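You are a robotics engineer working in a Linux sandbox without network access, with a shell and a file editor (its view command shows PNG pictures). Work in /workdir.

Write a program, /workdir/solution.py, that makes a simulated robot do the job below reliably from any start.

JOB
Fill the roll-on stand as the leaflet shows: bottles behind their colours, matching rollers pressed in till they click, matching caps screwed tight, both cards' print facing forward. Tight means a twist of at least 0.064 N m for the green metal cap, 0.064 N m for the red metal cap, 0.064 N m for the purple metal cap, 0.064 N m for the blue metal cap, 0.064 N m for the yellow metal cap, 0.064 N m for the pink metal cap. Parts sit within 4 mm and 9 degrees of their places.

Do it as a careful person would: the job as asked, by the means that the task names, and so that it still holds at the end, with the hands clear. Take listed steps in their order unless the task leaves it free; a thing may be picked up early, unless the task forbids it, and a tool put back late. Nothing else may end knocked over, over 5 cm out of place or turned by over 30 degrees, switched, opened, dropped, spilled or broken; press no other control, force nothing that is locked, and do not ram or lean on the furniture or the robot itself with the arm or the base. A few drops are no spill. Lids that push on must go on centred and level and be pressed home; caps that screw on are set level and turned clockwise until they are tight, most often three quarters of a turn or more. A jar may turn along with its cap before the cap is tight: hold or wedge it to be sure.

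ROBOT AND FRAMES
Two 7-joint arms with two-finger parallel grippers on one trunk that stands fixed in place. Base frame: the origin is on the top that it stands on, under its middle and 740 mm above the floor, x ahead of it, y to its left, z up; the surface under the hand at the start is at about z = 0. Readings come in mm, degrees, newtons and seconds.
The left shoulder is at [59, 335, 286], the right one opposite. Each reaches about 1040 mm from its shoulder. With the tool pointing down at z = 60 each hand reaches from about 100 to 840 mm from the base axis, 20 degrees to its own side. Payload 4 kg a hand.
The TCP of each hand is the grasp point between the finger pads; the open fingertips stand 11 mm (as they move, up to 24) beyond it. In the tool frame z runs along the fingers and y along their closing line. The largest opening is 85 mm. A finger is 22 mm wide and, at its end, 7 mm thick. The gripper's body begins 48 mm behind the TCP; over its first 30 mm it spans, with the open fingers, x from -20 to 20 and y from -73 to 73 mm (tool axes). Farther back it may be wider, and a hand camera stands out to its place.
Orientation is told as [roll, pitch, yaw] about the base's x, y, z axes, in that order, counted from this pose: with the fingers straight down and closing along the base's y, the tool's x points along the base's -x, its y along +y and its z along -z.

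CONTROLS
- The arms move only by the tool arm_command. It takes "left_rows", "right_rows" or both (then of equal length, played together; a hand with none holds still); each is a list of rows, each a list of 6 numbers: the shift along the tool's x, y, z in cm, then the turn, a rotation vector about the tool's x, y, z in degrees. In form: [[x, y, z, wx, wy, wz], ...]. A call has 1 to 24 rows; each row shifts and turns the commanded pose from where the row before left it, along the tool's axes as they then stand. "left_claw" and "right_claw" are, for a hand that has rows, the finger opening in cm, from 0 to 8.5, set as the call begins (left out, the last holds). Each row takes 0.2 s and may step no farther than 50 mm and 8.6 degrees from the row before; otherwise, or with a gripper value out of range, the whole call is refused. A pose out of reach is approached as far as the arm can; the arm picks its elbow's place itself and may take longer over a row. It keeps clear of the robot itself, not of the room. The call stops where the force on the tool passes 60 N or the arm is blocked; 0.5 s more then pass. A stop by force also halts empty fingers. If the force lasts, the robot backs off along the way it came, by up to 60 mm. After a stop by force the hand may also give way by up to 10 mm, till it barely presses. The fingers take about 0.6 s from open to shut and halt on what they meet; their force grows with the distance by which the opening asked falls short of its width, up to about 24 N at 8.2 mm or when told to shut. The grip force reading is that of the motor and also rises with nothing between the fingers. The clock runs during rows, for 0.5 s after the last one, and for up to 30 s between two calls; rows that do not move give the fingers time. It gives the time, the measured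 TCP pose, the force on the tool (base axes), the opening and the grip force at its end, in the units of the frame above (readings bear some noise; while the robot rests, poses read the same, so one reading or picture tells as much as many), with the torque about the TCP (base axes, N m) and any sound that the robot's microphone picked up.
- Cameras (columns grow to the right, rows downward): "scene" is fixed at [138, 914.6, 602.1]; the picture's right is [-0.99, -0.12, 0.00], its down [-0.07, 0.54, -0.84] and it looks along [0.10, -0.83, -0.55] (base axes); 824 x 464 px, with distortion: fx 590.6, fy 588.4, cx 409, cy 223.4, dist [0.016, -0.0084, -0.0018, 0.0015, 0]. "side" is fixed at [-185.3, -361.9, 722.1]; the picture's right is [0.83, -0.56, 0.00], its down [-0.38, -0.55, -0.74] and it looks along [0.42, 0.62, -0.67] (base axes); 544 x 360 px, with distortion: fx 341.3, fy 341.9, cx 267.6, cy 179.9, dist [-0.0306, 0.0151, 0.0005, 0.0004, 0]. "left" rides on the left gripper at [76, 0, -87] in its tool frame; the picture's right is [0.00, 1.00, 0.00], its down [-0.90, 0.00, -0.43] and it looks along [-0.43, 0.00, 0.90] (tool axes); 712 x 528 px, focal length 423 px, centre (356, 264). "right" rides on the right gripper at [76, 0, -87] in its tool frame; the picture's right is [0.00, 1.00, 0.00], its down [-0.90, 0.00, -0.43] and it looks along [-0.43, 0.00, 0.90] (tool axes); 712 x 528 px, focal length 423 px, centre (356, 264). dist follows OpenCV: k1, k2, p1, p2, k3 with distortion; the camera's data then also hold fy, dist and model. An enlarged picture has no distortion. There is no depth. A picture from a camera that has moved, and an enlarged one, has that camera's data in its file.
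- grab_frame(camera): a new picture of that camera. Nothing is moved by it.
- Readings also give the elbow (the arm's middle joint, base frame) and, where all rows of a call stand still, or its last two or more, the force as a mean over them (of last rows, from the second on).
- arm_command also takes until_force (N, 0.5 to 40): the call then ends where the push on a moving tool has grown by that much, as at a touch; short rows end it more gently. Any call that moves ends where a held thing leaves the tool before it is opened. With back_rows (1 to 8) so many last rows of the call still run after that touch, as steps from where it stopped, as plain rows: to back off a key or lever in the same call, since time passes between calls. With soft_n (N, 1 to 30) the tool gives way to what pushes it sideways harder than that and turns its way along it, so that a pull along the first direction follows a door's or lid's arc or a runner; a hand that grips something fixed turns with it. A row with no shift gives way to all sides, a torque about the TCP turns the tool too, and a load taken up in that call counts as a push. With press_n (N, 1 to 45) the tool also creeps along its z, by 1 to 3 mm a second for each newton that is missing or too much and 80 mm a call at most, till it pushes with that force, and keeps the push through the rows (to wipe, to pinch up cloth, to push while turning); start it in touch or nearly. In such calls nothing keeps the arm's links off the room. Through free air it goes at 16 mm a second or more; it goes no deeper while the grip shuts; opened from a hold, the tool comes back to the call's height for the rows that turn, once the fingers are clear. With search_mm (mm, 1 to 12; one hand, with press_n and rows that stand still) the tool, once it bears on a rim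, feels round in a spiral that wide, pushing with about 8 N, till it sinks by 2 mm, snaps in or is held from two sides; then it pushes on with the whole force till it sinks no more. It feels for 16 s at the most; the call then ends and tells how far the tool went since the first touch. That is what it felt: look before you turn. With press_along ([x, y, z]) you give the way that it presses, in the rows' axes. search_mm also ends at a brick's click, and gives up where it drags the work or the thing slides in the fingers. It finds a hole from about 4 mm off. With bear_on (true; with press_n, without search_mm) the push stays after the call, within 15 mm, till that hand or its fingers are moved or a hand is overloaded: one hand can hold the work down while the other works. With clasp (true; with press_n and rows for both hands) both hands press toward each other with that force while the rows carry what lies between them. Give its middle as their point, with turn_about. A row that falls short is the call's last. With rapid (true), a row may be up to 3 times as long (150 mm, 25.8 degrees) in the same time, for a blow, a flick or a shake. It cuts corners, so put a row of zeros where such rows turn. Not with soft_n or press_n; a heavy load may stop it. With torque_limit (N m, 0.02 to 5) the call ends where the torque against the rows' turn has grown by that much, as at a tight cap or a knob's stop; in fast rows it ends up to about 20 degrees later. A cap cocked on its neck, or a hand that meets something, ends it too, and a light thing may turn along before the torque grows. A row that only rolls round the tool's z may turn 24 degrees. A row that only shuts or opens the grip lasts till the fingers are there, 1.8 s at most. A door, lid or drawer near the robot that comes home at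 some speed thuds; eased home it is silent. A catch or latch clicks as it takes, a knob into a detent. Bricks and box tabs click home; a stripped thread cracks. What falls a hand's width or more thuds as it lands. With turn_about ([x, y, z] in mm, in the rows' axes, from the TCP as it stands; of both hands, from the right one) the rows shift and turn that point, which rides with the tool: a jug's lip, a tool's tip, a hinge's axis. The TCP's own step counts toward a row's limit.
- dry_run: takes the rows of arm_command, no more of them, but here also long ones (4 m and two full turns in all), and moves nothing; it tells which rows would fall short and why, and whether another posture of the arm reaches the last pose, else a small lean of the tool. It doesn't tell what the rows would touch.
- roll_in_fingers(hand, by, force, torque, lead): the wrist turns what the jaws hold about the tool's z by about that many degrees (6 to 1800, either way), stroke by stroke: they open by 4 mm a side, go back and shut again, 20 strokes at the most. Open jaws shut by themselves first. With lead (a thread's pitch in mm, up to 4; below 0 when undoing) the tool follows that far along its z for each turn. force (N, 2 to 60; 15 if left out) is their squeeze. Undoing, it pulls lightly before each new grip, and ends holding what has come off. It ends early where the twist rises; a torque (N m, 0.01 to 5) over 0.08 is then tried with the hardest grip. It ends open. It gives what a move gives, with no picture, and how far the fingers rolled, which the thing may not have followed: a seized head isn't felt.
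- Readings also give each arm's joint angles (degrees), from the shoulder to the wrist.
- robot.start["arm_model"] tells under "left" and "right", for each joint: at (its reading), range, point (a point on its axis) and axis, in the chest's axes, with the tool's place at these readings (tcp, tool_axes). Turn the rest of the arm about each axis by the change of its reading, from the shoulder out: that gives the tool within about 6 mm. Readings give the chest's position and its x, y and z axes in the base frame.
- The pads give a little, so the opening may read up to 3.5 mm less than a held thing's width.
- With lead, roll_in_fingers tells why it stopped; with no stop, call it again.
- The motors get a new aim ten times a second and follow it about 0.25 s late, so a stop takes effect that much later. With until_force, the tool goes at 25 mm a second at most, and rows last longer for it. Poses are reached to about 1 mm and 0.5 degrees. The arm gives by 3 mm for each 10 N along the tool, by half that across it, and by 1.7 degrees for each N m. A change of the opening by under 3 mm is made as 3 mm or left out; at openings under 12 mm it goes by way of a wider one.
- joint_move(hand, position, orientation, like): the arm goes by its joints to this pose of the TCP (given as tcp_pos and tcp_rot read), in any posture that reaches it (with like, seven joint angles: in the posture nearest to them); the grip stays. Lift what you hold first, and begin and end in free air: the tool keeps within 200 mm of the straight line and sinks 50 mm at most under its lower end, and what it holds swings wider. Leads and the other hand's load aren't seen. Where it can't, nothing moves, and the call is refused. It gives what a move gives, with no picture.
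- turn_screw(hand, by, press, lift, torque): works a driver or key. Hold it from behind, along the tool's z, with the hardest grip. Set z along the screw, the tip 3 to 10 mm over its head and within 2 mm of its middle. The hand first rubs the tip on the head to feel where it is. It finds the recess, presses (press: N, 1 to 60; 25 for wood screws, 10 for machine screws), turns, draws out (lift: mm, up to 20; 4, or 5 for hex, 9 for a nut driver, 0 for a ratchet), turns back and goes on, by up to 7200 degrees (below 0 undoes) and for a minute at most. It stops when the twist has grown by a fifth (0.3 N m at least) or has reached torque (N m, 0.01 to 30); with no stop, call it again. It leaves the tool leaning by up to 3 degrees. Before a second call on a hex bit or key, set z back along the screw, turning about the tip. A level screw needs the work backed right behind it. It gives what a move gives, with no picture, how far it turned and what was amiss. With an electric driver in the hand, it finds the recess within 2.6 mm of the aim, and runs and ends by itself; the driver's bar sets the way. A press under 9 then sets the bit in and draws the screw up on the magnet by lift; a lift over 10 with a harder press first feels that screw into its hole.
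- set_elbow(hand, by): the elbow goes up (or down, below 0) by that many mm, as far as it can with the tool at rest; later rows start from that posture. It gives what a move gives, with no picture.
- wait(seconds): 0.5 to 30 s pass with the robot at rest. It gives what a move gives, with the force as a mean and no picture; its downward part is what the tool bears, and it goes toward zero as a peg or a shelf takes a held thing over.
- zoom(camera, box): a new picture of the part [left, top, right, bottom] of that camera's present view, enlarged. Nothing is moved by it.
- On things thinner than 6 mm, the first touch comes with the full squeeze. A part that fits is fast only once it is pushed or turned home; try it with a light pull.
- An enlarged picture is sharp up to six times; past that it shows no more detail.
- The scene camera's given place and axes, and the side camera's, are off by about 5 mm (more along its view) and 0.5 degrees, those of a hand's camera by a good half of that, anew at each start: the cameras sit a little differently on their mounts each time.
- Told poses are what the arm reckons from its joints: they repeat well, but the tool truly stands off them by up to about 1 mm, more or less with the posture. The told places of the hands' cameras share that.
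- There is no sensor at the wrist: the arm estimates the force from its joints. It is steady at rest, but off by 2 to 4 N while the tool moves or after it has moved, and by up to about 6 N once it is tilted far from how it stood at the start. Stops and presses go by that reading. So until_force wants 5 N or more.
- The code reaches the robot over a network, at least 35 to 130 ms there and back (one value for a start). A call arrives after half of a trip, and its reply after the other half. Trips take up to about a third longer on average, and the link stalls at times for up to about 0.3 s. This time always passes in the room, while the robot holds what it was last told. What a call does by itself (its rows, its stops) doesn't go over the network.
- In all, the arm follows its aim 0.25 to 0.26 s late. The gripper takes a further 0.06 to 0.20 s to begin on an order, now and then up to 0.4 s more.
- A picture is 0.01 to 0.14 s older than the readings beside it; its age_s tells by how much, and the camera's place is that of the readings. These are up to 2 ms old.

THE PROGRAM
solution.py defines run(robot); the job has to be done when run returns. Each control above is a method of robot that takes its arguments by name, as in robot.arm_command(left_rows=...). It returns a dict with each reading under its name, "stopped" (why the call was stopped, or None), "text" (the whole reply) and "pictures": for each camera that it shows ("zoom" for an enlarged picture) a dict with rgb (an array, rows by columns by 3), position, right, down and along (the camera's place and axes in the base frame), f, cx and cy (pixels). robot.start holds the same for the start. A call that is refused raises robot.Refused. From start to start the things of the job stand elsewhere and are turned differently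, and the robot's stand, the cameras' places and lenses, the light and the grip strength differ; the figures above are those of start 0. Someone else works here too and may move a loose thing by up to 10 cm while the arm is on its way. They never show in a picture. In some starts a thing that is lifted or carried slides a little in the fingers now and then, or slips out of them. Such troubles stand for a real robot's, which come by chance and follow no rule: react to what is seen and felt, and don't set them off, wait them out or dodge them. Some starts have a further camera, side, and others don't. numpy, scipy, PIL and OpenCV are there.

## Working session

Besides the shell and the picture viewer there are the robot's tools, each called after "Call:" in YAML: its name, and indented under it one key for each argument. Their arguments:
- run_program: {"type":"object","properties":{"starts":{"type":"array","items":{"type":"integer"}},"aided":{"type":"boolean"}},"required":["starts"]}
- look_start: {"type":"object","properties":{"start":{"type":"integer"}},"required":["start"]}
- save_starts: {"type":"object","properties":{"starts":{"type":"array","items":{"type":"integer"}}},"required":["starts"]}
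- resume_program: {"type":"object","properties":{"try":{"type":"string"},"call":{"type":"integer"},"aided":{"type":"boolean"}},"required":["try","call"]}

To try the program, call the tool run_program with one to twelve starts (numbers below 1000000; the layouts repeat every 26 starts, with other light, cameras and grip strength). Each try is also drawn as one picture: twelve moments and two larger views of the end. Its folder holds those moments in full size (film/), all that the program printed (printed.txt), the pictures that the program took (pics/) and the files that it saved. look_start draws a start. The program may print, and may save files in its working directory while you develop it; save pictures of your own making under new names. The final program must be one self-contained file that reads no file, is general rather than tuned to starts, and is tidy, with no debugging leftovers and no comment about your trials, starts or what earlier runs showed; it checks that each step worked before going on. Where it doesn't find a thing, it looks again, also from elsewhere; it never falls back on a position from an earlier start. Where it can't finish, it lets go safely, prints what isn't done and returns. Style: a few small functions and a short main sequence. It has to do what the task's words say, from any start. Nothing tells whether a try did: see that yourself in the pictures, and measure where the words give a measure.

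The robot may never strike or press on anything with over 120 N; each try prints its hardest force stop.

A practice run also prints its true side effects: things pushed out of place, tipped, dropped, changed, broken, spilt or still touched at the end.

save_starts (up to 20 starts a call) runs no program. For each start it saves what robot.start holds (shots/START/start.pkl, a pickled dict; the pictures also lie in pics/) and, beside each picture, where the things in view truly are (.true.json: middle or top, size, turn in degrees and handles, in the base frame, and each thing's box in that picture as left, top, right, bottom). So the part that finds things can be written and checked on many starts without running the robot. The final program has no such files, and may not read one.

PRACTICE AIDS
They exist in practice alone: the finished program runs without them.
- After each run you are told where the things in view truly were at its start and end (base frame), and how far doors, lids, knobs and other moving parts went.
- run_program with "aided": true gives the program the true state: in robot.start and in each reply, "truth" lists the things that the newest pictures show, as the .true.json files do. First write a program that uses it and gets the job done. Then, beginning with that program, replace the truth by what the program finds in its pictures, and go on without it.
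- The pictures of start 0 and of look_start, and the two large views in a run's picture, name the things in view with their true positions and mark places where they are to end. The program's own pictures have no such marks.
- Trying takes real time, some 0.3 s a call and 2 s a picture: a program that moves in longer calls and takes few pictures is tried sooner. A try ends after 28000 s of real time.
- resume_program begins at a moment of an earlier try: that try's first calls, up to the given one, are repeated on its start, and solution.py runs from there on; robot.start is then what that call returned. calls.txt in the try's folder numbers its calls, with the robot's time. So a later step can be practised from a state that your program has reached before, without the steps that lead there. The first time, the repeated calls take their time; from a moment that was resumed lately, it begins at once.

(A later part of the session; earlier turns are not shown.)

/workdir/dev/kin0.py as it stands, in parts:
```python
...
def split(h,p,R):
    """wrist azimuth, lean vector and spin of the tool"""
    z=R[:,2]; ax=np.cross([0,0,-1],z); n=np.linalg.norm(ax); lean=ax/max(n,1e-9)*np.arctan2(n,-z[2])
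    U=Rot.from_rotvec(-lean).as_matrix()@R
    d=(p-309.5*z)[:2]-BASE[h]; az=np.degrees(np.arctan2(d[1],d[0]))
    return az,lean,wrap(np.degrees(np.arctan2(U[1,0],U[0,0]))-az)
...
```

Call:
run_program:
  starts: [52,53,54,56,58,60,63,64,65,66,68,73]
  aided: false

```text
start 52: the program ran to its end; ended at 1388 s after 1219 calls; force stops 0; side effects: none; picture: runs/033_start52/film.png
truly, at the start (base frame, mm): roll-on stand middle [299.0, 186.0, 16.0], turned -85.0 degrees; green roll-on bottle middle [444.0, 232.0, 34.0], turned -99.0 degrees; red roll-on bottle middle [182.0, 394.0, 34.0], turned -90.0 degrees; purple roll-on bottle middle [240.0, 381.0, 34.0], turned -67.0 degrees; blue roll-on bottle middle [202.0, 451.0, 34.0], turned -83.0 degrees; yellow roll-on bottle middle [129.0, 276.0, 34.0], turned -122.0 degrees; pink roll-on bottle middle [271.0, 429.0, 34.0], turned -86.0 degrees; header card middle [414.0, 400.0, 80.0], turned -95.0 degrees; price card middle [380.0, 403.0, 32.0], turned -95.0 degrees; green roller insert middle [329.0, 337.0, 6.0], turned -130.0 degrees; red roller insert middle [399.0, -119.0, 6.0], turned -135.0 degrees; purple roller insert middle [176.0, 186.0, 6.0], turned 22.0 degrees; blue roller insert middle [196.0, 259.0, 6.0], turned 119.0 degrees; yellow roller insert middle [170.0, -166.0, 6.0], turned 79.0 degrees; pink roller insert middle [106.0, 96.0, 6.0], turned 86.0 degrees; green metal cap middle [167.0, -15.0, 15.0], turned -94.0 degrees
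truly, at the end (base frame, mm): roll-on stand middle [300.0, 187.0, 16.0], turned -85.0 degrees; green roll-on bottle middle [322.0, 237.0, 42.0], turned -90.0 degrees; red roll-on bottle middle [326.0, 189.0, 42.0], turned -89.0 degrees; purple roll-on bottle middle [330.0, 141.0, 42.0], turned -89.0 degrees; blue roll-on bottle middle [274.0, 233.0, 42.0], turned -180.0 degrees; yellow roll-on bottle middle [279.0, 186.0, 42.0], turned -86.0 degrees; pink roll-on bottle middle [282.0, 137.0, 42.0], turned -89.0 degrees; header card middle [355.0, 192.0, 83.0], turned -85.0 degrees; price card middle [241.0, 182.0, 35.0], turned -85.0 degrees; green roller insert middle [322.0, 237.0, 78.0], turned 108.0 degrees; red roller insert middle [326.0, 189.0, 78.0], turned -131.0 degrees; purple roller insert middle [330.0, 141.0, 78.0], turned -126.0 degrees; blue roller insert middle [274.0, 233.0, 78.0], turned 92.0 degrees; yellow roller insert middle [279.0, 186.0, 78.0], turned -162.0 degrees; pink roller insert middle [282.0, 137.0, 78.0], turned 93.0 degrees; green metal cap middle [322.0, 237.0, 80.0], turned -146.0 degrees
real 1857 cpu 99

start 53: the program ran to its end; ended at 1830 s after 1490 calls; force stops 0; side effects: none; picture: runs/033_start53/film.png
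truly, at the start (base frame, mm): roll-on stand middle [237.0, 235.0, 16.0], turned -130.0 degrees; green roll-on bottle middle [308.0, 358.0, 34.0], turned -132.0 degrees; red roll-on bottle middle [396.0, 294.0, 34.0], turned -151.0 degrees; purple roll-on bottle middle [323.0, 404.0, 34.0], turned -106.0 degrees; blue roll-on bottle middle [366.0, 480.0, 34.0], turned -97.0 degrees; yellow roll-on bottle middle [193.0, 337.0, 34.0], turned -117.0 degrees; pink roll-on bottle middle [360.0, 381.0, 34.0], turned -148.0 degrees; header card middle [465.0, 220.0, 80.0], turned -124.0 degrees; price card middle [437.0, 239.0, 32.0], turned -124.0 degrees; green roller insert middle [11.0, 212.0, 6.0], turned 83.0 degrees; red roller insert middle [268.0, -50.0, 6.0], turned 117.0 degrees; purple roller insert middle [312.0, 94.0, 6.0], turned -104.0 degrees; blue roller insert middle [69.0, 232.0, 6.0], turned 17.0 degrees; yellow roller insert middle [113.0, 263.0, 6.0], turned -165.0 degrees; pink roller insert middle [203.0, -73.0, 6.0], turned -112.0 degrees; green metal cap middle [22.0, 79.0, 9.0], turned -72.0 degrees
truly, at the end (base frame, mm): roll-on stand middle [237.0, 233.0, 16.0], turned -129.0 degrees; green roll-on bottle middle [288.0, 254.0, 42.0], turned -133.0 degrees; red roll-on bottle middle [257.0, 217.0, 42.0], turned -134.0 degrees; purple roll-on bottle middle [227.0, 180.0, 42.0], turned -134.0 degrees; blue roll-on bottle middle [251.0, 284.0, 42.0], turned -134.0 degrees; yellow roll-on bottle middle [220.0, 247.0, 42.0], turned -134.0 degrees; pink roll-on bottle middle [190.0, 210.0, 42.0], turned -134.0 degrees; header card middle [280.0, 199.0, 83.0], turned -129.0 degrees; price card middle [191.0, 272.0, 35.0], turned -129.0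 degrees; green roller insert middle [288.0, 254.0, 78.0], turned 104.0 degrees; red roller insert middle [257.0, 217.0, 78.0], turned 112.0 degrees; purple roller insert middle [227.0, 180.0, 78.0], turned -163.0 degrees; blue roller insert middle [251.0, 284.0, 78.0], turned 107.0 degrees; yellow roller insert middle [220.0, 247.0, 78.0], turned 121.0 degrees; pink roller insert middle [190.0, 210.0, 78.0], turned 169.0 degrees; green metal cap middle [288.0, 254.0, 80.0], turned -64.0 degrees
real 2446 cpu 126

start 54: the program ran to its end; ended at 1761 s after 1470 calls; force stops 0; side effects: none; picture: runs/033_start54/film.png
truly, at the start (base frame, mm): roll-on stand middle [236.0, 235.0, 16.0], turned 143.0 degrees; green roll-on bottle middle [388.0, 256.0, 34.0], turned -113.0 degrees; red roll-on bottle middle [467.0, 392.0, 34.0], turned 15.0 degrees; purple roll-on bottle middle [268.0, 384.0, 34.0], turned -130.0 degrees; blue roll-on bottle middle [359.0, 511.0, 34.0], turned -128.0 degrees; yellow roll-on bottle middle [350.0, 304.0, 34.0], turned -70.0 degrees; pink roll-on bottle middle [333.0, 398.0, 34.0], turned -158.0 degrees; header card middle [533.0, 294.0, 80.0], turned -110.0 degrees; price card middle [501.0, 306.0, 32.0], turned -110.0 degrees; green roller insert middle [278.0, -30.0, 6.0], turned 174.0 degrees; red roller insert middle [336.0, 89.0, 6.0], turned 140.0 degrees; purple roller insert middle [288.0, 120.0, 6.0], turned -138.0 degrees; blue roller insert middle [382.0, 60.0, 6.0], turned 148.0 degrees; yellow roller insert middle [6.0, 98.0, 6.0], turned 97.0 degrees; pink roller insert middle [384.0, 143.0, 6.0], turned -156.0 degrees; green metal cap middle [114.0, -40.0, 15.0], turned -103.0 degrees
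truly, at the end (base frame, mm): roll-on stand middle [235.0, 234.0, 16.0], turned 143.0 degrees; green roll-on bottle middle [257.0, 184.0, 42.0], turned -131.0 degrees; red roll-on bottle middle [219.0, 213.0, 42.0], turned 48.0 degrees; purple roll-on bottle middle [181.0, 242.0, 42.0], turned -132.0 degrees; blue roll-on bottle middle [286.0, 223.0, 42.0], turned -41.0 degrees; yellow roll-on bottle middle [248.0, 252.0, 42.0], turned -42.0 degrees; pink roll-on bottle middle [210.0, 281.0, 42.0], turned -132.0 degrees; header card middle [201.0, 189.0, 83.0], turned 143.0 degrees; price card middle [271.0, 282.0, 35.0], turned 143.0 degrees; green roller insert middle [257.0, 184.0, 78.0], turned -133.0 degrees; red roller insert middle [219.0, 213.0, 78.0], turned 106.0 degrees; purple roller insert middle [181.0, 242.0, 78.0], turned 126.0 degrees; blue roller insert middle [286.0, 223.0, 78.0], turned -130.0 degrees; yellow roller insert middle [248.0, 252.0, 78.0], turned 93.0 degrees; pink roller insert middle [210.0, 281.0, 78.0], turned -165.0 degrees; green metal cap middle [257.0, 184.0, 80.0], turned -96.0 degrees
real 2641 cpu 201

start 56: the program ran to its end; ended at 1482 s after 1204 calls; force stops 0; side effects: none; picture: runs/033_start56/film.png
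truly, at the start (base frame, mm): roll-on stand middle [238.0, 46.0, 16.0], turned 23.0 degrees; green roll-on bottle middle [284.0, 203.0, 34.0], turned -90.0 degrees; red roll-on bottle middle [154.0, 306.0, 34.0], turned -108.0 degrees; purple roll-on bottle middle [121.0, 200.0, 34.0], turned -65.0 degrees; blue roll-on bottle middle [178.0, 239.0, 34.0], turned -95.0 degrees; yellow roll-on bottle middle [226.0, 206.0, 34.0], turned -103.0 degrees; pink roll-on bottle middle [278.0, 286.0, 34.0], turned -120.0 degrees; header card middle [384.0, 284.0, 80.0], turned -104.0 degrees; price card middle [351.0, 292.0, 32.0], turned -104.0 degrees; green roller insert middle [128.0, -230.0, 6.0], turned 164.0 degrees; red roller insert middle [270.0, -325.0, 6.0], turned 54.0 degrees; purple roller insert middle [134.0, -171.0, 6.0], turned -12.0 degrees; blue roller insert middle [371.0, 143.0, 6.0], turned 102.0 degrees; yellow roller insert middle [398.0, -8.0, 6.0], turned -166.0 degrees; pink roller insert middle [99.0, -121.0, 6.0], turned 158.0 degrees; green metal cap middle [278.0, -269.0, 9.0], turned 57.0 degrees
truly, at the end (base frame, mm): roll-on stand middle [236.0, 48.0, 16.0], turned 22.0 degrees; green roll-on bottle middle [182.0, 54.0, 42.0], turned -162.0 degrees; red roll-on bottle middle [226.0, 72.0, 42.0], turned -71.0 degrees; purple roll-on bottle middle [271.0, 91.0, 42.0], turned -71.0 degrees; blue roll-on bottle middle [200.0, 10.0, 42.0], turned -72.0 degrees; yellow roll-on bottle middle [244.0, 28.0, 42.0], turned -71.0 degrees; pink roll-on bottle middle [289.0, 46.0, 42.0], turned -162.0 degrees; header card middle [215.0, 100.0, 83.0], turned 23.0 degrees; price card middle [260.0, -7.0, 35.0], turned 23.0 degrees; green roller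 insert middle [182.0, 54.0, 78.0], turned -142.0 degrees; red roller insert middle [226.0, 72.0, 78.0], turned -116.0 degrees; purple roller insert middle [271.0, 91.0, 78.0], turned -105.0 degrees; blue roller insert middle [200.0, 10.0, 78.0], turned -151.0 degrees; yellow roller insert middle [244.0, 28.0, 78.0], turned -114.0 degrees; pink roller insert middle [289.0, 46.0, 78.0], turned -156.0 degrees; green metal cap middle [182.0, 54.0, 80.0], turned -22.0 degrees
real 1880 cpu 93

start 58: the program ran to its end; ended at 1493 s after 1299 calls; force stops 0; side effects: none; picture: runs/033_start58/film.png
truly, at the start (base frame, mm): roll-on stand middle [265.0, 99.0, 16.0], turned -46.0 degrees; green roll-on bottle middle [304.0, 226.0, 34.0], turned -104.0 degrees; red roll-on bottle middle [547.0, 279.0, 34.0], turned -105.0 degrees; purple roll-on bottle middle [301.0, 338.0, 34.0], turned -126.0 degrees; blue roll-on bottle middle [402.0, 211.0, 34.0], turned -127.0 degrees; yellow roll-on bottle middle [227.0, 299.0, 34.0], turned -98.0 degrees; pink roll-on bottle middle [377.0, 163.0, 34.0], turned -61.0 degrees; header card middle [498.0, 141.0, 80.0], turned -118.0 degrees; price card middle [468.0, 157.0, 32.0], turned -118.0 degrees; green roller insert middle [68.0, 134.0, 6.0], turned 2.0 degrees; red roller insert middle [277.0, -72.0, 6.0], turned 36.0 degrees; purple roller insert middle [296.0, -35.0, 6.0], turned -99.0 degrees; blue roller insert middle [388.0, 29.0, 6.0], turned -138.0 degrees; yellow roller insert middle [340.0, 252.0, 6.0], turned 148.0 degrees; pink roller insert middle [356.0, -21.0, 6.0], turned -44.0 degrees; green metal cap middle [-3.0, 127.0, 15.0], turned -172.0 degrees
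truly, at the end (base frame, mm): roll-on stand middle [261.0, 98.0, 16.0], turned -47.0 degrees; green roll-on bottle middle [248.0, 150.0, 42.0], turned -141.0 degrees; red roll-on bottle middle [280.0, 115.0, 42.0], turned -142.0 degrees; purple roll-on bottle middle [313.0, 80.0, 42.0], turned -51.0 degrees; blue roll-on bottle middle [212.0, 118.0, 42.0], turned 133.0 degrees; yellow roll-on bottle middle [245.0, 82.0, 42.0], turned -142.0 degrees; pink roll-on bottle middle [278.0, 47.0, 42.0], turned -51.0 degrees; header card middle [301.0, 135.0, 83.0], turned -47.0 degrees; price card middle [217.0, 57.0, 35.0], turned -47.0 degrees; green roller insert middle [248.0, 150.0, 78.0], turned 110.0 degrees; red roller insert middle [280.0, 115.0, 78.0], turned -169.0 degrees; purple roller insert middle [313.0, 80.0, 78.0], turned 103.0 degrees; blue roller insert middle [212.0, 118.0, 78.0], turned -150.0 degrees; yellow roller insert middle [245.0, 82.0, 78.0], turned -161.0 degrees; pink roller insert middle [278.0, 47.0, 78.0], turned -173.0 degrees; green metal cap middle [248.0, 150.0, 80.0], turned -155.0 degrees
failed deliver blue cap 979
failed deliver blue cap 1041
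failed deliver blue cap 1046
Not done: the blue cap isn't set on
Not done: the blue cap isn't screwed tight
real 2321 cpu 199

start 60: the program ran to its end; ended at 1502 s after 1259 calls; force stops 0; side effects: none; picture: runs/033_start60/film.png
truly, at the start (base frame, mm): roll-on stand middle [269.0, 192.0, 16.0], turned -47.0 degrees; green roll-on bottle middle [378.0, 141.0, 34.0], turned -142.0 degrees; red roll-on bottle middle [440.0, 317.0, 34.0], turned 126.0 degrees; purple roll-on bottle middle [351.0, 327.0, 34.0], turned -114.0 degrees; blue roll-on bottle middle [308.0, 417.0, 34.0], turned -152.0 degrees; yellow roll-on bottle middle [216.0, 295.0, 34.0], turned -126.0 degrees; pink roll-on bottle middle [367.0, 264.0, 34.0], turned -79.0 degrees; header card middle [492.0, 191.0, 80.0], turned -132.0 degrees; price card middle [466.0, 214.0, 32.0], turned -132.0 degrees; green roller insert middle [124.0, 179.0, 6.0], turned 0.0 degrees; red roller insert middle [41.0, 105.0, 6.0], turned 160.0 degrees; purple roller insert middle [147.0, -147.0, 6.0], turned 143.0 degrees; blue roller insert middle [200.0, -181.0, 6.0], turned 73.0 degrees; yellow roller insert middle [275.0, 41.0, 6.0], turned -101.0 degrees; pink roller insert middle [-51.0, 84.0, 6.0], turned 108.0 degrees; green metal cap middle [70.0, 71.0, 15.0], turned -125.0 degrees
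truly, at the end (base frame, mm): roll-on stand middle [272.0, 198.0, 16.0], turned -51.0 degrees; green roll-on bottle middle [262.0, 251.0, 42.0], turned -55.0 degrees; red roll-on bottle middle [292.0, 214.0, 42.0], turned 125.0 degrees; purple roll-on bottle middle [323.0, 177.0, 42.0], turned -55.0 degrees; blue roll-on bottle middle [225.0, 221.0, 42.0], turned -145.0 degrees; yellow roll-on bottle middle [255.0, 184.0, 42.0], turned -145.0 degrees; pink roll-on bottle middle [286.0, 146.0, 42.0], turned -51.0 degrees; header card middle [314.0, 231.0, 83.0], turned -51.0 degrees; price card middle [226.0, 160.0, 35.0], turned -51.0 degrees; green roller insert middle [262.0, 251.0, 78.0], turned -74.0 degrees; red roller insert middle [292.0, 214.0, 78.0], turned -9.0 degrees; purple roller insert middle [323.0, 177.0, 78.0], turned -53.0 degrees; blue roller insert middle [225.0, 221.0, 78.0], turned 174.0 degrees; yellow roller insert middle [255.0, 184.0, 78.0], turned 168.0 degrees; pink roller insert middle [-51.0, 84.0, 6.0], turned 108.0 degrees; green metal cap middle [262.0, 251.0, 80.0], turned 173.0 degrees
failed deliver red roller 446
failed deliver pink roller 729
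failed deliver pink roller 805
failed deliver pink roller 810
Not done: the pink roller isn't set on
Not done: the pink roller isn't pressed in
Not done: the pink cap isn't set on
Not done: the pink cap isn't screwed tight
real 2135 cpu 184

start 63: the program ran to its end; ended at 2096 s after 1578 calls; force stops 0; side effects: none; picture: runs/033_start63/film.png
truly, at the start (base frame, mm): roll-on stand middle [264.0, 241.0, 16.0], turned -138.0 degrees; green roll-on bottle middle [417.0, 271.0, 34.0], turned 41.0 degrees; red roll-on bottle middle [508.0, 362.0, 34.0], turned -132.0 degrees; purple roll-on bottle middle [309.0, 430.0, 34.0], turned 130.0 degrees; blue roll-on bottle middle [453.0, 432.0, 34.0], turned -116.0 degrees; yellow roll-on bottle middle [339.0, 363.0, 34.0], turned -132.0 degrees; pink roll-on bottle middle [436.0, 348.0, 34.0], turned -125.0 degrees; header card middle [530.0, 240.0, 80.0], turned -145.0 degrees; price card middle [511.0, 268.0, 32.0], turned -145.0 degrees; green roller insert middle [146.0, 317.0, 6.0], turned 100.0 degrees; red roller insert middle [431.0, 168.0, 6.0], turned -143.0 degrees; purple roller insert middle [333.0, 150.0, 6.0], turned 109.0 degrees; blue roller insert middle [362.0, 116.0, 6.0], turned 79.0 degrees; yellow roller insert middle [276.0, 82.0, 6.0], turned 31.0 degrees; pink roller insert middle [416.0, 105.0, 6.0], turned 49.0 degrees; green metal cap middle [-9.0, 93.0, 15.0], turned -164.0 degrees
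truly, at the end (base frame, mm): roll-on stand middle [266.0, 240.0, 16.0], turned -138.0 degrees; green roll-on bottle middle [320.0, 253.0, 42.0], turned 38.0 degrees; red roll-on bottle middle [284.0, 221.0, 42.0], turned -143.0 degrees; purple roll-on bottle middle [248.0, 188.0, 42.0], turned 127.0 degrees; blue roll-on bottle middle [287.0, 288.0, 42.0], turned -143.0 degrees; yellow roll-on bottle middle [252.0, 256.0, 42.0], turned -143.0 degrees; pink roll-on bottle middle [216.0, 224.0, 42.0], turned -52.0 degrees; header card middle [303.0, 199.0, 83.0], turned -138.0 degrees; price card middle [226.0, 284.0, 35.0], turned -138.0 degrees; green roller insert middle [320.0, 253.0, 78.0], turned -142.0 degrees; red roller insert middle [284.0, 221.0, 78.0], turned -145.0 degrees; purple roller insert middle [248.0, 188.0, 78.0], turned -126.0 degrees; blue roller insert middle [287.0, 288.0, 78.0], turned -86.0 degrees; yellow roller insert middle [252.0, 256.0, 78.0], turned 108.0 degrees; pink roller insert middle [216.0, 224.0, 78.0], turned 115.0 degrees; green metal cap middle [320.0, 253.0, 80.0], turned -62.0 degrees
failed deliver green roller 317
failed deliver purple cap 1243
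real 3213 cpu 361

start 64: the program ran to its end; ended at 1289 s after 1161 calls; force stops 0; side effects: none; picture: runs/033_start64/film.png
truly, at the start (base frame, mm): roll-on stand middle [293.0, 142.0, 16.0], turned -90.0 degrees; green roll-on bottle middle [336.0, 267.0, 34.0], turned -75.0 degrees; red roll-on bottle middle [264.0, 418.0, 34.0], turned -79.0 degrees; purple roll-on bottle middle [110.0, 246.0, 34.0], turned -54.0 degrees; blue roll-on bottle middle [198.0, 398.0, 34.0], turned -85.0 degrees; yellow roll-on bottle middle [216.0, 309.0, 34.0], turned -92.0 degrees; pink roll-on bottle middle [194.0, 216.0, 34.0], turned 24.0 degrees; header card middle [355.0, 377.0, 80.0], turned -93.0 degrees; price card middle [321.0, 379.0, 32.0], turned -93.0 degrees; green roller insert middle [348.0, -173.0, 6.0], turned -103.0 degrees; red roller insert middle [326.0, 31.0, 6.0], turned 30.0 degrees; purple roller insert middle [123.0, -167.0, 6.0], turned 82.0 degrees; blue roller insert middle [249.0, 260.0, 6.0], turned -17.0 degrees; yellow roller insert middle [199.0, 59.0, 6.0], turned -19.0 degrees; pink roller insert middle [151.0, 55.0, 6.0], turned -123.0 degrees; green metal cap middle [112.0, -58.0, 15.0], turned -63.0 degrees
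truly, at the end (base frame, mm): roll-on stand middle [288.0, 152.0, 16.0], turned -103.0 degrees; green roll-on bottle middle [324.0, 193.0, 42.0], turned -107.0 degrees; red roll-on bottle middle [314.0, 146.0, 42.0], turned -108.0 degrees; purple roll-on bottle middle [304.0, 99.0, 42.0], turned -13.0 degrees; blue roll-on bottle middle [277.0, 203.0, 42.0], turned -107.0 degrees; yellow roll-on bottle middle [267.0, 156.0, 42.0], turned -102.0 degrees; pink roll-on bottle middle [256.0, 110.0, 42.0], turned -17.0 degrees; header card middle [342.0, 140.0, 83.0], turned -103.0 degrees; price card middle [320.0, 379.0, 32.0], turned -93.0 degrees; green roller insert middle [324.0, 193.0, 78.0], turned -164.0 degrees; red roller insert middle [314.0, 146.0, 78.0], turned 92.0 degrees; purple roller insert middle [304.0, 99.0, 78.0], turned -178.0 degrees; yellow roller insert middle [118.0, 13.0, 6.0], turned -43.0 degrees; pink roller insert middle [256.0, 110.0, 78.0], turned 55.0 degrees; green metal cap middle [324.0, 193.0, 80.0], turned -117.0 degrees; red metal cap middle [314.0, 146.0, 80.0], turned 172.0 degrees
failed deliver yellow roller 632
failed deliver yellow roller 701
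failed deliver yellow roller 706
failed deliver purple cap 847
failed deliver purple cap 909
failed deliver purple cap 914
failed deliver price card 1265
failed deliver price card 1273
failed deliver price card 1281
Not done: the yellow roller isn't set on
Not done: the yellow roller isn't pressed in
Not done: the yellow cap isn't set on
Not done: the purple cap isn't set on
Not done: the purple cap isn't screwed tight
Not done: the yellow cap isn't screwed tight
Not done: the price card isn't set in
real 1722 cpu 122

start 65: the program ran to its end; ended at 1532 s after 1254 calls; force stops 0; side effects: none; picture: runs/033_start65/film.png
truly, at the start (base frame, mm): roll-on stand middle [255.0, 247.0, 16.0], turned -113.0 degrees; green roll-on bottle middle [404.0, 292.0, 34.0], turned -118.0 degrees; red roll-on bottle middle [492.0, 361.0, 34.0], turned -152.0 degrees; purple roll-on bottle middle [325.0, 427.0, 34.0], turned -87.0 degrees; blue roll-on bottle middle [371.0, 401.0, 34.0], turned -148.0 degrees; yellow roll-on bottle middle [325.0, 371.0, 34.0], turned -135.0 degrees; pink roll-on bottle middle [420.0, 332.0, 34.0], turned -37.0 degrees; header card middle [537.0, 251.0, 80.0], turned -109.0 degrees; price card middle [505.0, 262.0, 32.0], turned -109.0 degrees; green roller insert middle [23.0, 150.0, 6.0], turned -133.0 degrees; red roller insert middle [381.0, 159.0, 6.0], turned -3.0 degrees; purple roller insert middle [-37.0, 200.0, 6.0], turned 173.0 degrees; blue roller insert middle [119.0, -47.0, 6.0], turned -10.0 degrees; yellow roller insert middle [300.0, 85.0, 6.0], turned -153.0 degrees; pink roller insert middle [323.0, 37.0, 6.0], turned -67.0 degrees; green metal cap middle [36.0, 193.0, 15.0], turned -159.0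 degrees
truly, at the end (base frame, mm): roll-on stand middle [261.0, 249.0, 16.0], turned -114.0 degrees; green roll-on bottle middle [304.0, 282.0, 42.0], turned -118.0 degrees; red roll-on bottle middle [285.0, 238.0, 42.0], turned -29.0 degrees; purple roll-on bottle middle [265.0, 195.0, 42.0], turned -28.0 degrees; blue roll-on bottle middle [261.0, 302.0, 42.0], turned -119.0 degrees; yellow roll-on bottle middle [241.0, 258.0, 42.0], turned -117.0 degrees; pink roll-on bottle middle [221.0, 215.0, 42.0], turned -28.0 degrees; header card middle [309.0, 228.0, 83.0], turned -114.0 degrees; price card middle [207.0, 274.0, 35.0], turned -114.0 degrees; green roller insert middle [304.0, 282.0, 78.0], turned -166.0 degrees; red roller insert middle [285.0, 238.0, 78.0], turned -133.0 degrees; purple roller insert middle [265.0, 195.0, 78.0], turned -110.0 degrees; blue roller insert middle [261.0, 302.0, 78.0], turned -70.0 degrees; yellow roller insert middle [241.0, 258.0, 78.0], turned -164.0 degrees; pink roller insert middle [221.0, 215.0, 78.0], turned -167.0 degrees; green metal cap middle [304.0, 282.0, 80.0], turned -164.0 degrees
real 2051 cpu 106

start 66: the program ran to its end; ended at 1408 s after 1198 calls; force stops 0; side effects: none; picture: runs/033_start66/film.png
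truly, at the start (base frame, mm): roll-on stand middle [242.0, 116.0, 16.0], turned -80.0 degrees; green roll-on bottle middle [139.0, 284.0, 34.0], turned -112.0 degrees; red roll-on bottle middle [291.0, 434.0, 34.0], turned 85.0 degrees; purple roll-on bottle middle [276.0, 269.0, 34.0], turned -69.0 degrees; blue roll-on bottle middle [233.0, 416.0, 34.0], turned -91.0 degrees; yellow roll-on bottle middle [182.0, 243.0, 34.0], turned 146.0 degrees; pink roll-on bottle middle [159.0, 376.0, 34.0], turned -83.0 degrees; header card middle [385.0, 306.0, 80.0], turned -94.0 degrees; price card middle [351.0, 309.0, 32.0], turned -94.0 degrees; green roller insert middle [407.0, -62.0, 6.0], turned 139.0 degrees; red roller insert middle [128.0, -85.0, 6.0], turned -24.0 degrees; purple roller insert middle [103.0, -44.0, 6.0], turned 152.0 degrees; yellow roller insert middle [132.0, 136.0, 6.0], turned 150.0 degrees; pink roller insert middle [357.0, 67.0, 6.0], turned 174.0 degrees; green metal cap middle [306.0, -160.0, 15.0], turned -107.0 degrees; red metal cap middle [260.0, -66.0, 9.0], turned 62.0 degrees
truly, at the end (base frame, mm): roll-on stand middle [247.0, 118.0, 16.0], turned -81.0 degrees; green roll-on bottle middle [265.0, 169.0, 42.0], turned -85.0 degrees; red roll-on bottle middle [272.0, 122.0, 42.0], turned 95.0 degrees; purple roll-on bottle middle [280.0, 74.0, 42.0], turned -85.0 degrees; blue roll-on bottle middle [217.0, 162.0, 42.0], turned -85.0 degrees; yellow roll-on bottle middle [225.0, 114.0, 42.0], turned -175.0 degrees; pink roll-on bottle middle [232.0, 67.0, 42.0], turned -176.0 degrees; header card middle [301.0, 126.0, 83.0], turned -81.0 degrees; price card middle [187.0, 109.0, 35.0], turned -81.0 degrees; green roller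 insert middle [265.0, 169.0, 78.0], turned -132.0 degrees; red roller insert middle [272.0, 122.0, 78.0], turned -106.0 degrees; purple roller insert middle [280.0, 74.0, 78.0], turned 145.0 degrees; yellow roller insert middle [225.0, 114.0, 78.0], turned 79.0 degrees; pink roller insert middle [232.0, 67.0, 78.0], turned -163.0 degrees; green metal cap middle [265.0, 169.0, 80.0], turned -86.0 degrees; red metal cap middle [272.0, 122.0, 80.0], turned -19.0 degrees
real 1890 cpu 96

start 68: the program ran to its end; ended at 2269 s after 1669 calls; force stops 0; side effects: rollon cap blue is still touched; picture: runs/033_start68/film.png
truly, at the start (base frame, mm): roll-on stand middle [254.0, 198.0, 16.0], turned -127.0 degrees; green roll-on bottle middle [414.0, 303.0, 34.0], turned -113.0 degrees; red roll-on bottle middle [461.0, 401.0, 34.0], turned -136.0 degrees; purple roll-on bottle middle [303.0, 463.0, 34.0], turned -122.0 degrees; blue roll-on bottle middle [442.0, 469.0, 34.0], turned -106.0 degrees; yellow roll-on bottle middle [196.0, 319.0, 34.0], turned -53.0 degrees; pink roll-on bottle middle [373.0, 427.0, 34.0], turned -138.0 degrees; header card middle [528.0, 259.0, 80.0], turned -110.0 degrees; price card middle [496.0, 271.0, 32.0], turned -110.0 degrees; green roller insert middle [133.0, -63.0, 6.0], turned -101.0 degrees; red roller insert middle [150.0, 350.0, 6.0], turned -18.0 degrees; purple roller insert middle [293.0, -45.0, 6.0], turned -109.0 degrees; blue roller insert middle [356.0, 85.0, 6.0], turned 12.0 degrees; yellow roller insert middle [57.0, 182.0, 6.0], turned 156.0 degrees; pink roller insert middle [82.0, -13.0, 6.0], turned -15.0 degrees; green metal cap middle [22.0, 160.0, 9.0], turned -32.0 degrees
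truly, at the end (base frame, mm): roll-on stand middle [257.0, 200.0, 16.0], turned -130.0 degrees; green roll-on bottle middle [308.0, 220.0, 42.0], turned -134.0 degrees; red roll-on bottle middle [277.0, 183.0, 42.0], turned -134.0 degrees; purple roll-on bottle middle [246.0, 146.0, 42.0], turned -134.0 degrees; blue roll-on bottle middle [271.0, 250.0, 42.0], turned -134.0 degrees; yellow roll-on bottle middle [240.0, 214.0, 42.0], turned -40.0 degrees; pink roll-on bottle middle [210.0, 177.0, 42.0], turned -129.0 degrees; header card middle [528.0, 259.0, 80.0], turned -110.0 degrees; price card middle [496.0, 271.0, 32.0], turned -110.0 degrees; green roller insert middle [308.0, 220.0, 78.0], turned 134.0 degrees; red roller insert middle [277.0, 183.0, 78.0], turned -121.0 degrees; purple roller insert middle [246.0, 146.0, 78.0], turned -161.0 degrees; blue roller insert middle [271.0, 250.0, 78.0], turned 85.0 degrees; yellow roller insert middle [240.0, 214.0, 78.0], turned 122.0 degrees; pink roller insert middle [210.0, 177.0, 78.0], turned 164.0 degrees; green metal cap middle [308.0, 220.0, 80.0], turned -171.0 degrees
failed deliver red cap 1298
failed deliver red cap 1950
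WATCHDOG
real 3302 cpu 557

start 73: the program ran to its end; ended at 1826 s after 1636 calls; force stops 0; side effects: none; picture: runs/033_start73/film.png
truly, at the start (base frame, mm): roll-on stand middle [211.0, -487.0, 16.0], turned -97.0 degrees; green roll-on bottle middle [323.0, -412.0, 34.0], turned -53.0 degrees; red roll-on bottle middle [85.0, -223.0, 34.0], turned -111.0 degrees; purple roll-on bottle middle [46.0, -426.0, 34.0], turned -68.0 degrees; blue roll-on bottle middle [9.0, -262.0, 34.0], turned -55.0 degrees; yellow roll-on bottle middle [171.0, -370.0, 34.0], turned -96.0 degrees; pink roll-on bottle middle [194.0, -287.0, 34.0], turned -59.0 degrees; header card middle [327.0, -268.0, 80.0], turned -99.0 degrees; price card middle [293.0, -262.0, 32.0], turned -99.0 degrees; green roller insert middle [371.0, -454.0, 6.0], turned -97.0 degrees; red roller insert middle [108.0, -524.0, 6.0], turned -157.0 degrees; purple roller insert middle [331.0, -537.0, 6.0], turned -72.0 degrees; blue roller insert middle [75.0, -708.0, 6.0], turned -65.0 degrees; yellow roller insert middle [276.0, -810.0, 6.0], turned 112.0 degrees; pink roller insert middle [369.0, -735.0, 6.0], turned -130.0 degrees; green metal cap middle [208.0, -815.0, 9.0], turned 179.0 degrees
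truly, at the end (base frame, mm): roll-on stand middle [218.0, -482.0, 16.0], turned -98.0 degrees; green roll-on bottle middle [250.0, -437.0, 42.0], turned -102.0 degrees; red roll-on bottle middle [244.0, -485.0, 42.0], turned 168.0 degrees; purple roll-on bottle middle [54.0, -445.0, 10.0], turned 112.0 degrees; blue roll-on bottle middle [202.0, -431.0, 42.0], turned 168.0 degrees; yellow roll-on bottle middle [196.0, -479.0, 42.0], turned -102.0 degrees; pink roll-on bottle middle [190.0, -526.0, 42.0], turned -12.0 degrees; header card middle [273.0, -490.0, 83.0], turned -98.0 degrees; price card middle [294.0, -262.0, 32.0], turned -100.0 degrees; green roller insert middle [250.0, -437.0, 78.0], turned -142.0 degrees; red roller insert middle [244.0, -485.0, 78.0], turned -154.0 degrees; purple roller insert middle [331.0, -537.0, 6.0], turned -72.0 degrees; blue roller insert middle [202.0, -431.0, 78.0], turned 149.0 degrees; yellow roller insert middle [196.0, -479.0, 78.0], turned -164.0 degrees; pink roller insert middle [190.0, -526.0, 78.0], turned -137.0 degrees; green metal cap middle [250.0, -437.0, 80.0], turned -23.0 degrees
failed deliver purple bottle 490
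failed deliver purple bottle 867
failed deliver purple bottle 873
failed deliver price card 1808
failed deliver price card 1813
failed deliver price card 1818
Not done: the purple bottle isn't set in
Not done: the purple roller isn't set on
Not done: the purple roller isn't pressed in
Not done: the purple cap isn't set on
Not done: the purple cap isn't screwed tight
Not done: the price card isn't set in
real 2749 cpu 247
```

```bash
cd /workdir; cat /tmp/m2.txt | cut -c1-220; cat > dev/sec.py <<'EOF'
import sys,re
run,what=sys.argv[1],sys.argv[2]; mx=int(sys.argv[3]) if len(sys.argv)>3 else 40; full=len(sys.argv)>4
on=False; n=0; last=''; t=''
for l in open(f'/workdir/runs/{run}/log.txt'):
    if '=====' in l: on=what in l
    if l[0]=='[': t=l.split()[0]
    if on and (l.startswith('   #') or 'heard' in l or 'left the' in l or 'fall short' in l or (full and 'zoom' not in l and 'in reach' not in l)) and '# call' not in l:
        l=l.strip()[:230 if full else 150]
        if l!=last: print(t if l[0]=='#' else '',l); n+=1
        last=l
        if n>=mx: break
EOF
python3 dev/sec.py 033_start58 'deliver blue cap' 30; echo; python3 dev/sec.py 033_start60 'deliver pink roller' 14;  echo; python3 dev/sec.py 033_start60 'deliver red roller' 10
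```

```text
0 bad [] t 878 worst 20 plans 22 noway 2 dry 0 limit 0 raises 20 cpu 56
1 bad [] t 1178 worst 20 plans 38 noway 19 dry 6 limit 0 raises 31 cpu 1043
2 bad [] t 969 worst 23 plans 26 noway 0 dry 0 limit 0 raises 24 cpu 155
3 bad [] t 934 worst 21 plans 24 noway 1 dry 0 limit 0 raises 24 cpu 65
4 bad [] t 925 worst 38 plans 25 noway 3 dry 0 limit 0 raises 26 cpu 61
5 bad [] t 947 worst 13 plans 27 noway 1 dry 0 limit 0 raises 30 cpu 111
6 bad [] t 1067 worst 3 plans 33 noway 16 dry 0 limit 0 raises 29 cpu 198
7 bad [] t 894 worst 51 plans 24 noway 0 dry 0 limit 0 raises 20 cpu 196
8 bad ["the pink roller isn't set on", "the pink roller isn't pressed in", "the pink cap isn't set on", "the pink cap isn't screwed tight"] t 797 worst 13 plans 22 noway 0 dry 0 limit 0 raises 25 cpu 163
10 bad [] t 962 worst 39 plans 27 noway 0 dry 0 limit 0 raises 23 cpu 145
11 bad [] t 907 worst 23 plans 26 noway 6 dry 6 limit 0 raises 17 cpu 117
[975.5] # ===== deliver blue cap
[978.7] # check blue cap [ 75.3 -55.4   9.1] [ 1.1 -0.2 -0.1] [-0.   0.   0.2] 1.0
[978.7] # FAILED deliver blue cap
[1038.1] # ===== deliver blue cap
[1040.8] # check blue cap [ 75.  -55.2   9.1] [-0.4  0.2 -0.1] [ 0.  -0.   0.2] 1.0
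[1040.8] # FAILED deliver blue cap
[1044.2] # ===== deliver blue cap
[1046.1] # check blue cap [ 74.8 -55.5   9.1] [-0.2 -0.3 -0.1] [ 0.  0. -0.] 1.0
[1046.1] # FAILED deliver blue cap

[724.1] # ===== deliver pink roller
[729.2] # check pink roller [-51.5  83.4   6.4] [0.7 0.1 0.1] [ 0.  -0.   0.8] 1.0
[729.2] # FAILED deliver pink roller
[794.6] # ===== deliver pink roller
[805.2] # check pink roller [-51.7  83.5   6.4] [-0.2  0.   0.1] [0.  0.  0.6] 1.0
[805.2] # FAILED deliver pink roller
[808.2] # ===== deliver pink roller
[810.5] # check pink roller [-52.1  83.2   6.3] [-0.4 -0.3  0.1] [-0.  0.  0.] 1.0
[810.5] # FAILED deliver pink roller

[438.6] # ===== deliver red roller
[446.0] # check red roller [ 40.9 104.3   6.6] [1.1 1.9 0.1] [169.  -61.9  -0. ] 1.0
[446.0] # no way red roller left 77 True [-147.9  275.2    9.3  -15.6  -42.2  -52.5] [ -2.9 330.1   2.7  -0.    0.    2.9]
[446.0] # no way red roller left 93 True [-147.9  275.2    9.3  -15.6  -42.2  -52.5] [  5.2 470.9   4.8  -0.   15.   -5.2]
[446.0] # no way red roller left 72 True [-147.9  275.2    9.3  -15.6  -42.2  -52.5] [-115.3  255.5    4.8   15.     0.    25.3]
[446.0] # no way red roller left 81 True [-147.9  275.2    9.3  -15.6  -42.2  -52.5] [ 13.4 307.7   2.7  -0.    0.  -58.4]
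[446.0] # no way red roller left 83 False [-147.9  275.2    9.3  -15.6  -42.2  -52.5] [ 29.7 349.5   6.9 -21.2  21.2  15.3]
[446.0] # no way red roller left 85 True [-147.9  275.2    9.3  -15.6  -42.2  -52.5] [-135.4  535.3    8.9   31.8  -31.8    0.4]
[446.0] # no way red roller left 77 True [-147.9  275.2    9.3  -15.6  -42.2  -52.5] [ -2.9 330.1   2.7  -0.    0.    2.9]
[446.0] # no way red roller left 93 True [-147.9  275.2    9.3  -15.6  -42.2  -52.5] [  5.2 470.9   4.8  -0.   15.   -5.2]
```

```bash
cd /workdir; python3 dev/sec.py 033_start64 'deliver yellow roller' 26; echo; python3 dev/sec.py 033_start64 'deliver purple cap' 10;  echo; python3 dev/sec.py 033_start64 'deliver price' 10; echo; python3 dev/sec.py 033_start73 'deliver price' 10
```

```text
[575.1] # ===== deliver yellow roller
[580.1] # check yellow roller [200.   59.6   6. ] [0.4 0.1 0. ] [-0.   0.   1.1] 1.0
[583.9] # plan yellow roller right 34 20 14 0 13 [ 71.3 413.9   2.6  -0.    0.   90.1] [  77.6  442.6    2.7   -0.    -0.  -122.6]
[583.9] # check yellow roller [199.7  59.7   6. ] [-0.3  0.1  0.1] [-0.   0.  -0.4] 1.0
[589.0] # took yellow roller [ 0.6 -0.1  0. ] [-0.4 -0.  -0.1] 20.4
[604.1] # lowered to -0.1 aim -2.5
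[604.1] # set down yellow roller True 20.4 [154.8 103.    2.6]
[609.0] # check yellow roller [150.5 108.2   6.1] [0.3 0.8 0. ] [ 0.  -0.   0.3] 1.0
[621.0] # plan yellow roller right 76 12.4 14 0 1 [ 68.7 614.7   6.9 -24.9  24.6 156.6] [ 97.3 475.2  77.7   0.3 -55.   83. ]
[621.0] # check yellow roller [150.5 108.2   6.1] [0. 0. 0.] [0. 0. 0.] 0.0
[629.2] # locate yellow roller [(1.02, [119.0, 13.0]), (0.23, [226.0, 32.0]), (0.02, [231.0, 20.0])]
[631.9] # check yellow roller [118.7  13.4   6.2] [-0.  0.  0.] [-0.   0.   0.6] 1.0
[631.9] # FAILED deliver yellow roller
[698.5] # ===== deliver yellow roller
[700.7] # check yellow roller [118.7  13.2   6.2] [ 0.  -0.2  0. ] [ 0.  -0.   0.2] 1.0
[700.7] # FAILED deliver yellow roller
[704.1] # ===== deliver yellow roller
[706.1] # check yellow roller [118.9  13.6   6.2] [0.1 0.3 0. ] [ 0.  -0.  -0.2] 1.0
[706.1] # FAILED deliver yellow roller

[844.5] # ===== deliver purple cap
[847.4] # check purple cap [116.5 -10.6   8.7] [ 1.1  0.6 -0.2] [  16.3 -179.3   -0. ] 1.0
[847.4] # FAILED deliver purple cap
[906.7] # ===== deliver purple cap
[908.7] # check purple cap [116.3 -11.    8.6] [-0.2 -0.4 -0.2] [-0.  -0.   0.3] 1.0
[908.7] # FAILED deliver purple cap
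[912.3] # ===== deliver purple cap
[914.2] # check purple cap [116.5 -10.6   8.6] [ 0.2  0.4 -0.2] [ 0.   0.  -0.4] 1.0
[914.2] # FAILED deliver purple cap

[1260.9] # ===== deliver price card
[1265.4] # check card holder [337.1 378.5  -0.1] [-0.4 -0.1 -0. ] [0. 0. 0.] 0.96
[1265.4] # FAILED deliver price card
[1269.9] # ===== deliver price card
[1273.1] # check card holder [337.1 378.7  -0.1] [ 0.   0.2 -0. ] [0. 0. 0.] 0.94
[1273.1] # FAILED deliver price card
[1277.7] # ===== deliver price card
[1280.9] # check card holder [337.1 378.6  -0.1] [ 0.  -0.1 -0. ] [0. 0. 0.] 1.0
[1280.9] # FAILED deliver price card

[1802.8] # ===== deliver price card
[1808.2] # check card holder [ 309.9 -263.5   -0.3] [-1.  -0.1 -0. ] [ 0.   0.  -0.4] 0.92
[1808.2] # FAILED deliver price card
[1811.3] # ===== deliver price card
[1813.0] # check card holder [ 310.  -263.9   -0.3] [ 0.1 -0.4 -0. ] [ 0.   0.  -0.1] 0.81
[1813.0] # FAILED deliver price card
[1816.0] # ===== deliver price card
[1817.8] # check card holder [ 310.2 -263.6   -0.2] [ 0.3  0.2 -0. ] [0.  0.  0.1] 0.88
[1817.8] # FAILED deliver price card
```

```bash
cd /workdir; python3 dev/sec.py 033_start68 'deliver red cap' 400 | grep -v 'no way\|make way' | head -40; python3 dev/sec.py 033_start68 'deliver red cap' 2000 | grep -c 'no way'; echo; python3 dev/sec.py 033_start73 'deliver purple bottle' 300 | grep -v 'no way\|make way' | head -40
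```

```text
[992.8] # ===== deliver red cap
[995.9] # check red cap [48.9 96.9  9. ] [-1.5  0.4 -0.1] [ 82.4 160.1   0. ] 1.0
[1013.0] # plan red cap right 41 30 14 0 32 [ 91.2 431.7   3.9  -0.   -0.  -28.5] [ 54.8 496.9   4.3   0.    0.   80.2]
[1013.0] # check red cap [49.2 97.2  9. ] [ 0.3  0.3 -0.1] [ 0. -0. -0.] 1.0
[1018.2] # took red cap [ 0.3 -0.2  0.3] [ 0.1  0.  -0.3] 30.0
[1028.6] # lowered to -0.5 aim -2.5
[1028.6] # set down red cap True 30.0 [346.9  76.    4.1]
[1032.5] # check red cap [349.4  73.4   9.4] [-0.7  1.1 -0.1] [ 0.  -0.   0.5] 1.0
 [1032.5] dry_r l left hand would fall short: row 9, 10, 11, 12, 13, 14, 15, 16, 17, 18, 19, 20, 21 (row 9: the arm would meet the other arm; short by 
 [1032.5] dry_r l left hand would fall short: row 10, 11, 12, 13, 14, 15, 16, 17, 18, 19, 20, 21, 22 (row 10: the arm would meet the other arm; short b
[1045.8] # plan red cap right 17 30 14 0 32 [ 53.7 495.7   4.3   0.    0.   81.8] [ 53.6 495.2   4.3   0.    0.   81.4]
[1045.8] # check red cap [349.   74.    9.3] [-0.4  0.5 -0.2] [ 0.  -0.   0.1] 1.0
[1051.1] # took red cap [0.1 0.4 0. ] [-0.2 -0.  -0.2] 30.0
[1058.9] # lowered to -0.4 aim -2.5
[1058.9] # set down red cap True 30.0 [354.5  68.9   3.9]
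[1062.8] # check red cap [350.3  72.5   9.3] [ 0.3  0.1 -0.2] [-0.  0. -0.] 1.0
 [1062.8] dry_r l left hand would fall short: row 9, 10, 11, 12, 13, 14, 15, 16, 17, 18, 19, 20, 21 (row 9: the arm would meet the other arm; short by 
 [1062.8] dry_r l left hand would fall short: row 10, 11, 12, 13, 14, 15, 16, 17, 18, 19, 20, 21, 22 (row 10: the arm would meet the other arm; short b
[1079.7] # plan red cap right 21 30 14 0 32 [ 53.6 495.5   4.3   0.    0.   81.4] [ 52.3 574.2   4.3   0.    0.   82.7]
[1079.7] # check red cap [350.2  72.6   9.3] [-0.1  0.  -0.2] [ 0.  0. -0.] 1.0
[1085.0] # took red cap [ 0.  -0.1 -0.9] [0.  0.  0.1] 30.0
[1093.2] # lowered to 0.7 aim -1.5
[1093.2] # set down red cap True 30.0 [411.3 124.4   4.1]
[1097.1] # check red cap [406.6 129.2   9.4] [-1.   1.2 -0.1] [-0.  -0.  -0.5] 1.0
 [1097.1] dry_r l left hand would fall short: row 8, 9, 10, 11, 12, 13, 14, 15, 16, 17, 18, 19, 20 (row 8: the arm would meet the other arm; short by 1
 [1097.1] dry_r l left hand would fall short: row 21 (row 21: the arm would meet the other arm; short by 23.0 mm and 5.0 degrees; no clear posture reac
[1115.6] # plan red cap right 18 30 14 0 32 [ 52.4 574.5   4.3   0.    0.   82. ] [ 52.3 574.2   4.3   0.    0.   82.7]
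[1115.6] # check red cap [406.  129.1   9.3] [-0.6 -0.1 -0.2] [0. 0. 0.] 1.0
[1120.6] # took red cap [ 0.2 -0.1  0.2] [0.1 0.1 0.2] 30.0
[1128.6] # lowered to -0.6 aim -2.5
[1128.6] # set down red cap True 30.0 [410.8 124.    3.9]
[1132.7] # check red cap [407.2 127.4   9.4] [-0.4 -0.6 -0.1] [0.  0.  0.2] 1.0
 [1132.7] dry_r l left hand would fall short: row 8, 9, 10, 11, 12, 13, 14, 15, 16, 17, 18, 19, 20 (row 8: the arm would meet the other arm; short by 2
 [1132.7] dry_r l left hand would fall short: row 10, 11, 12, 13, 14, 15, 16, 17, 18, 19, 20, 21 (row 10: the arm would meet the other arm; short by 60
[1160.0] # plan red cap right 22 30 14 0 32 [ 52.3 573.6   4.3   0.    0.   83. ] [ 57.2 546.3   4.3  -0.    0.  122.8]
[1160.0] # check red cap [406.7 127.8   9.3] [-0.5  0.4 -0.2] [0.  0.  0.4] 1.0
[1165.3] # took red cap [-0.1 -0.5  0. ] [ 0.  -0.1 -0. ] 30.0
[1174.9] # lowered to -0.4 aim -2.5
[1174.9] # set down red cap True 30.0 [356.4 129.2   3.9]
[1178.8] # check red cap [351.4 129.3   9.4] [ 0.4  0.3 -0.1] [-0.  -0.   0.3] 1.0
27

[350.1] # ===== deliver purple bottle
[352.5] # check purple bottle [  45.3 -424.5   33.4] [-0.1 -0.1  0. ] [0.  0.  0.3] 1.0
[356.3] # plan purple bottle right 45 20 14 0 1 [-78.4 277.6  38.2  32.5  13.   10.1] [-69.7 424.5  46.8  34.7  -4.5 -27.7]
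[356.3] # check purple bottle [  45.1 -424.    33.5] [-0.2  0.5  0.1] [0. 0. 2.] 0.92
[361.4] # took purple bottle [0.4 0.4 0.1] [-0.2  0.   0. ] 19.9
[364.8] # stand [ 0.4 -0.1  0.1  0.5] 1.0
[368.1] # in hand purple bottle [ -0.    0.1 -11.7] 0.71 None
[368.1] # stand [ 0.5 -0.2  0.  -0.1] 0.93
[372.5] # lowered to 20.4 aim 16.5
[377.3] # lowered to 20.6 aim 16.5
[382.4] # lowered to 19.9 aim 16.5
[388.2] # lowered to 20.3 aim 16.5
[397.9] # lowered to 21.1 aim 16.5
[402.9] # lowered to 19.8 aim 16.5
[408.8] # lowered to 20.2 aim 16.5
[414.6] # lowered to 20.7 aim 16.5
[419.4] # lowered to 20.1 aim 16.5
[424.3] # lowered to 20.7 aim 16.5
[429.2] # lowered to 20.2 aim 16.5
[434.3] # lowered to 21.5 aim 19.5
[440.2] # lowered to 19.3 aim 16.5
[445.5] # lowered to 21.7 aim 19.5
[452.2] # lowered to 11.4 aim 9.5
[468.1] # lowered to -6.0 aim -8.5
[468.1] # set down purple bottle True 19.9 [  46.1 -424.2   32.4]
[472.1] # check purple bottle [  45.3 -424.5   33.4] [0. 0. 0.] [0. 0. 0.] 0.0
[477.5] # locate purple bottle [(0.53, [60.0, -456.0]), (0.46, [94.0, -615.0]), (0.45, [52.0, -452.0])]
[485.9] # locate purple bottle [(0.53, [60.0, -456.0]), (0.53, [60.0, -454.0]), (0.46, [94.0, -615.0])]
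[487.8] # locate purple bottle [(1.06, [60.0, -454.0]), (0.53, [60.0, -456.0]), (0.48, [75.0, -450.0])]
[490.4] # check purple bottle [  59.2 -454.8   10. ] [-0.5 -0.5 -0. ] [-0.  -0.   1.5] 0.75
[490.4] # FAILED deliver purple bottle
[864.4] # ===== deliver purple bottle
[867.3] # check purple bottle [  59.2 -454.8   10. ] [-0. -0. -0.] [-0. -0.  0.] 0.67
[867.3] # FAILED deliver purple bottle
[870.7] # ===== deliver purple bottle
[873.0] # check purple bottle [  59.  -454.9   10. ] [-0.2 -0.  -0. ] [-0.  -0.  -0.3] 0.67
[873.0] # FAILED deliver purple bottle
```

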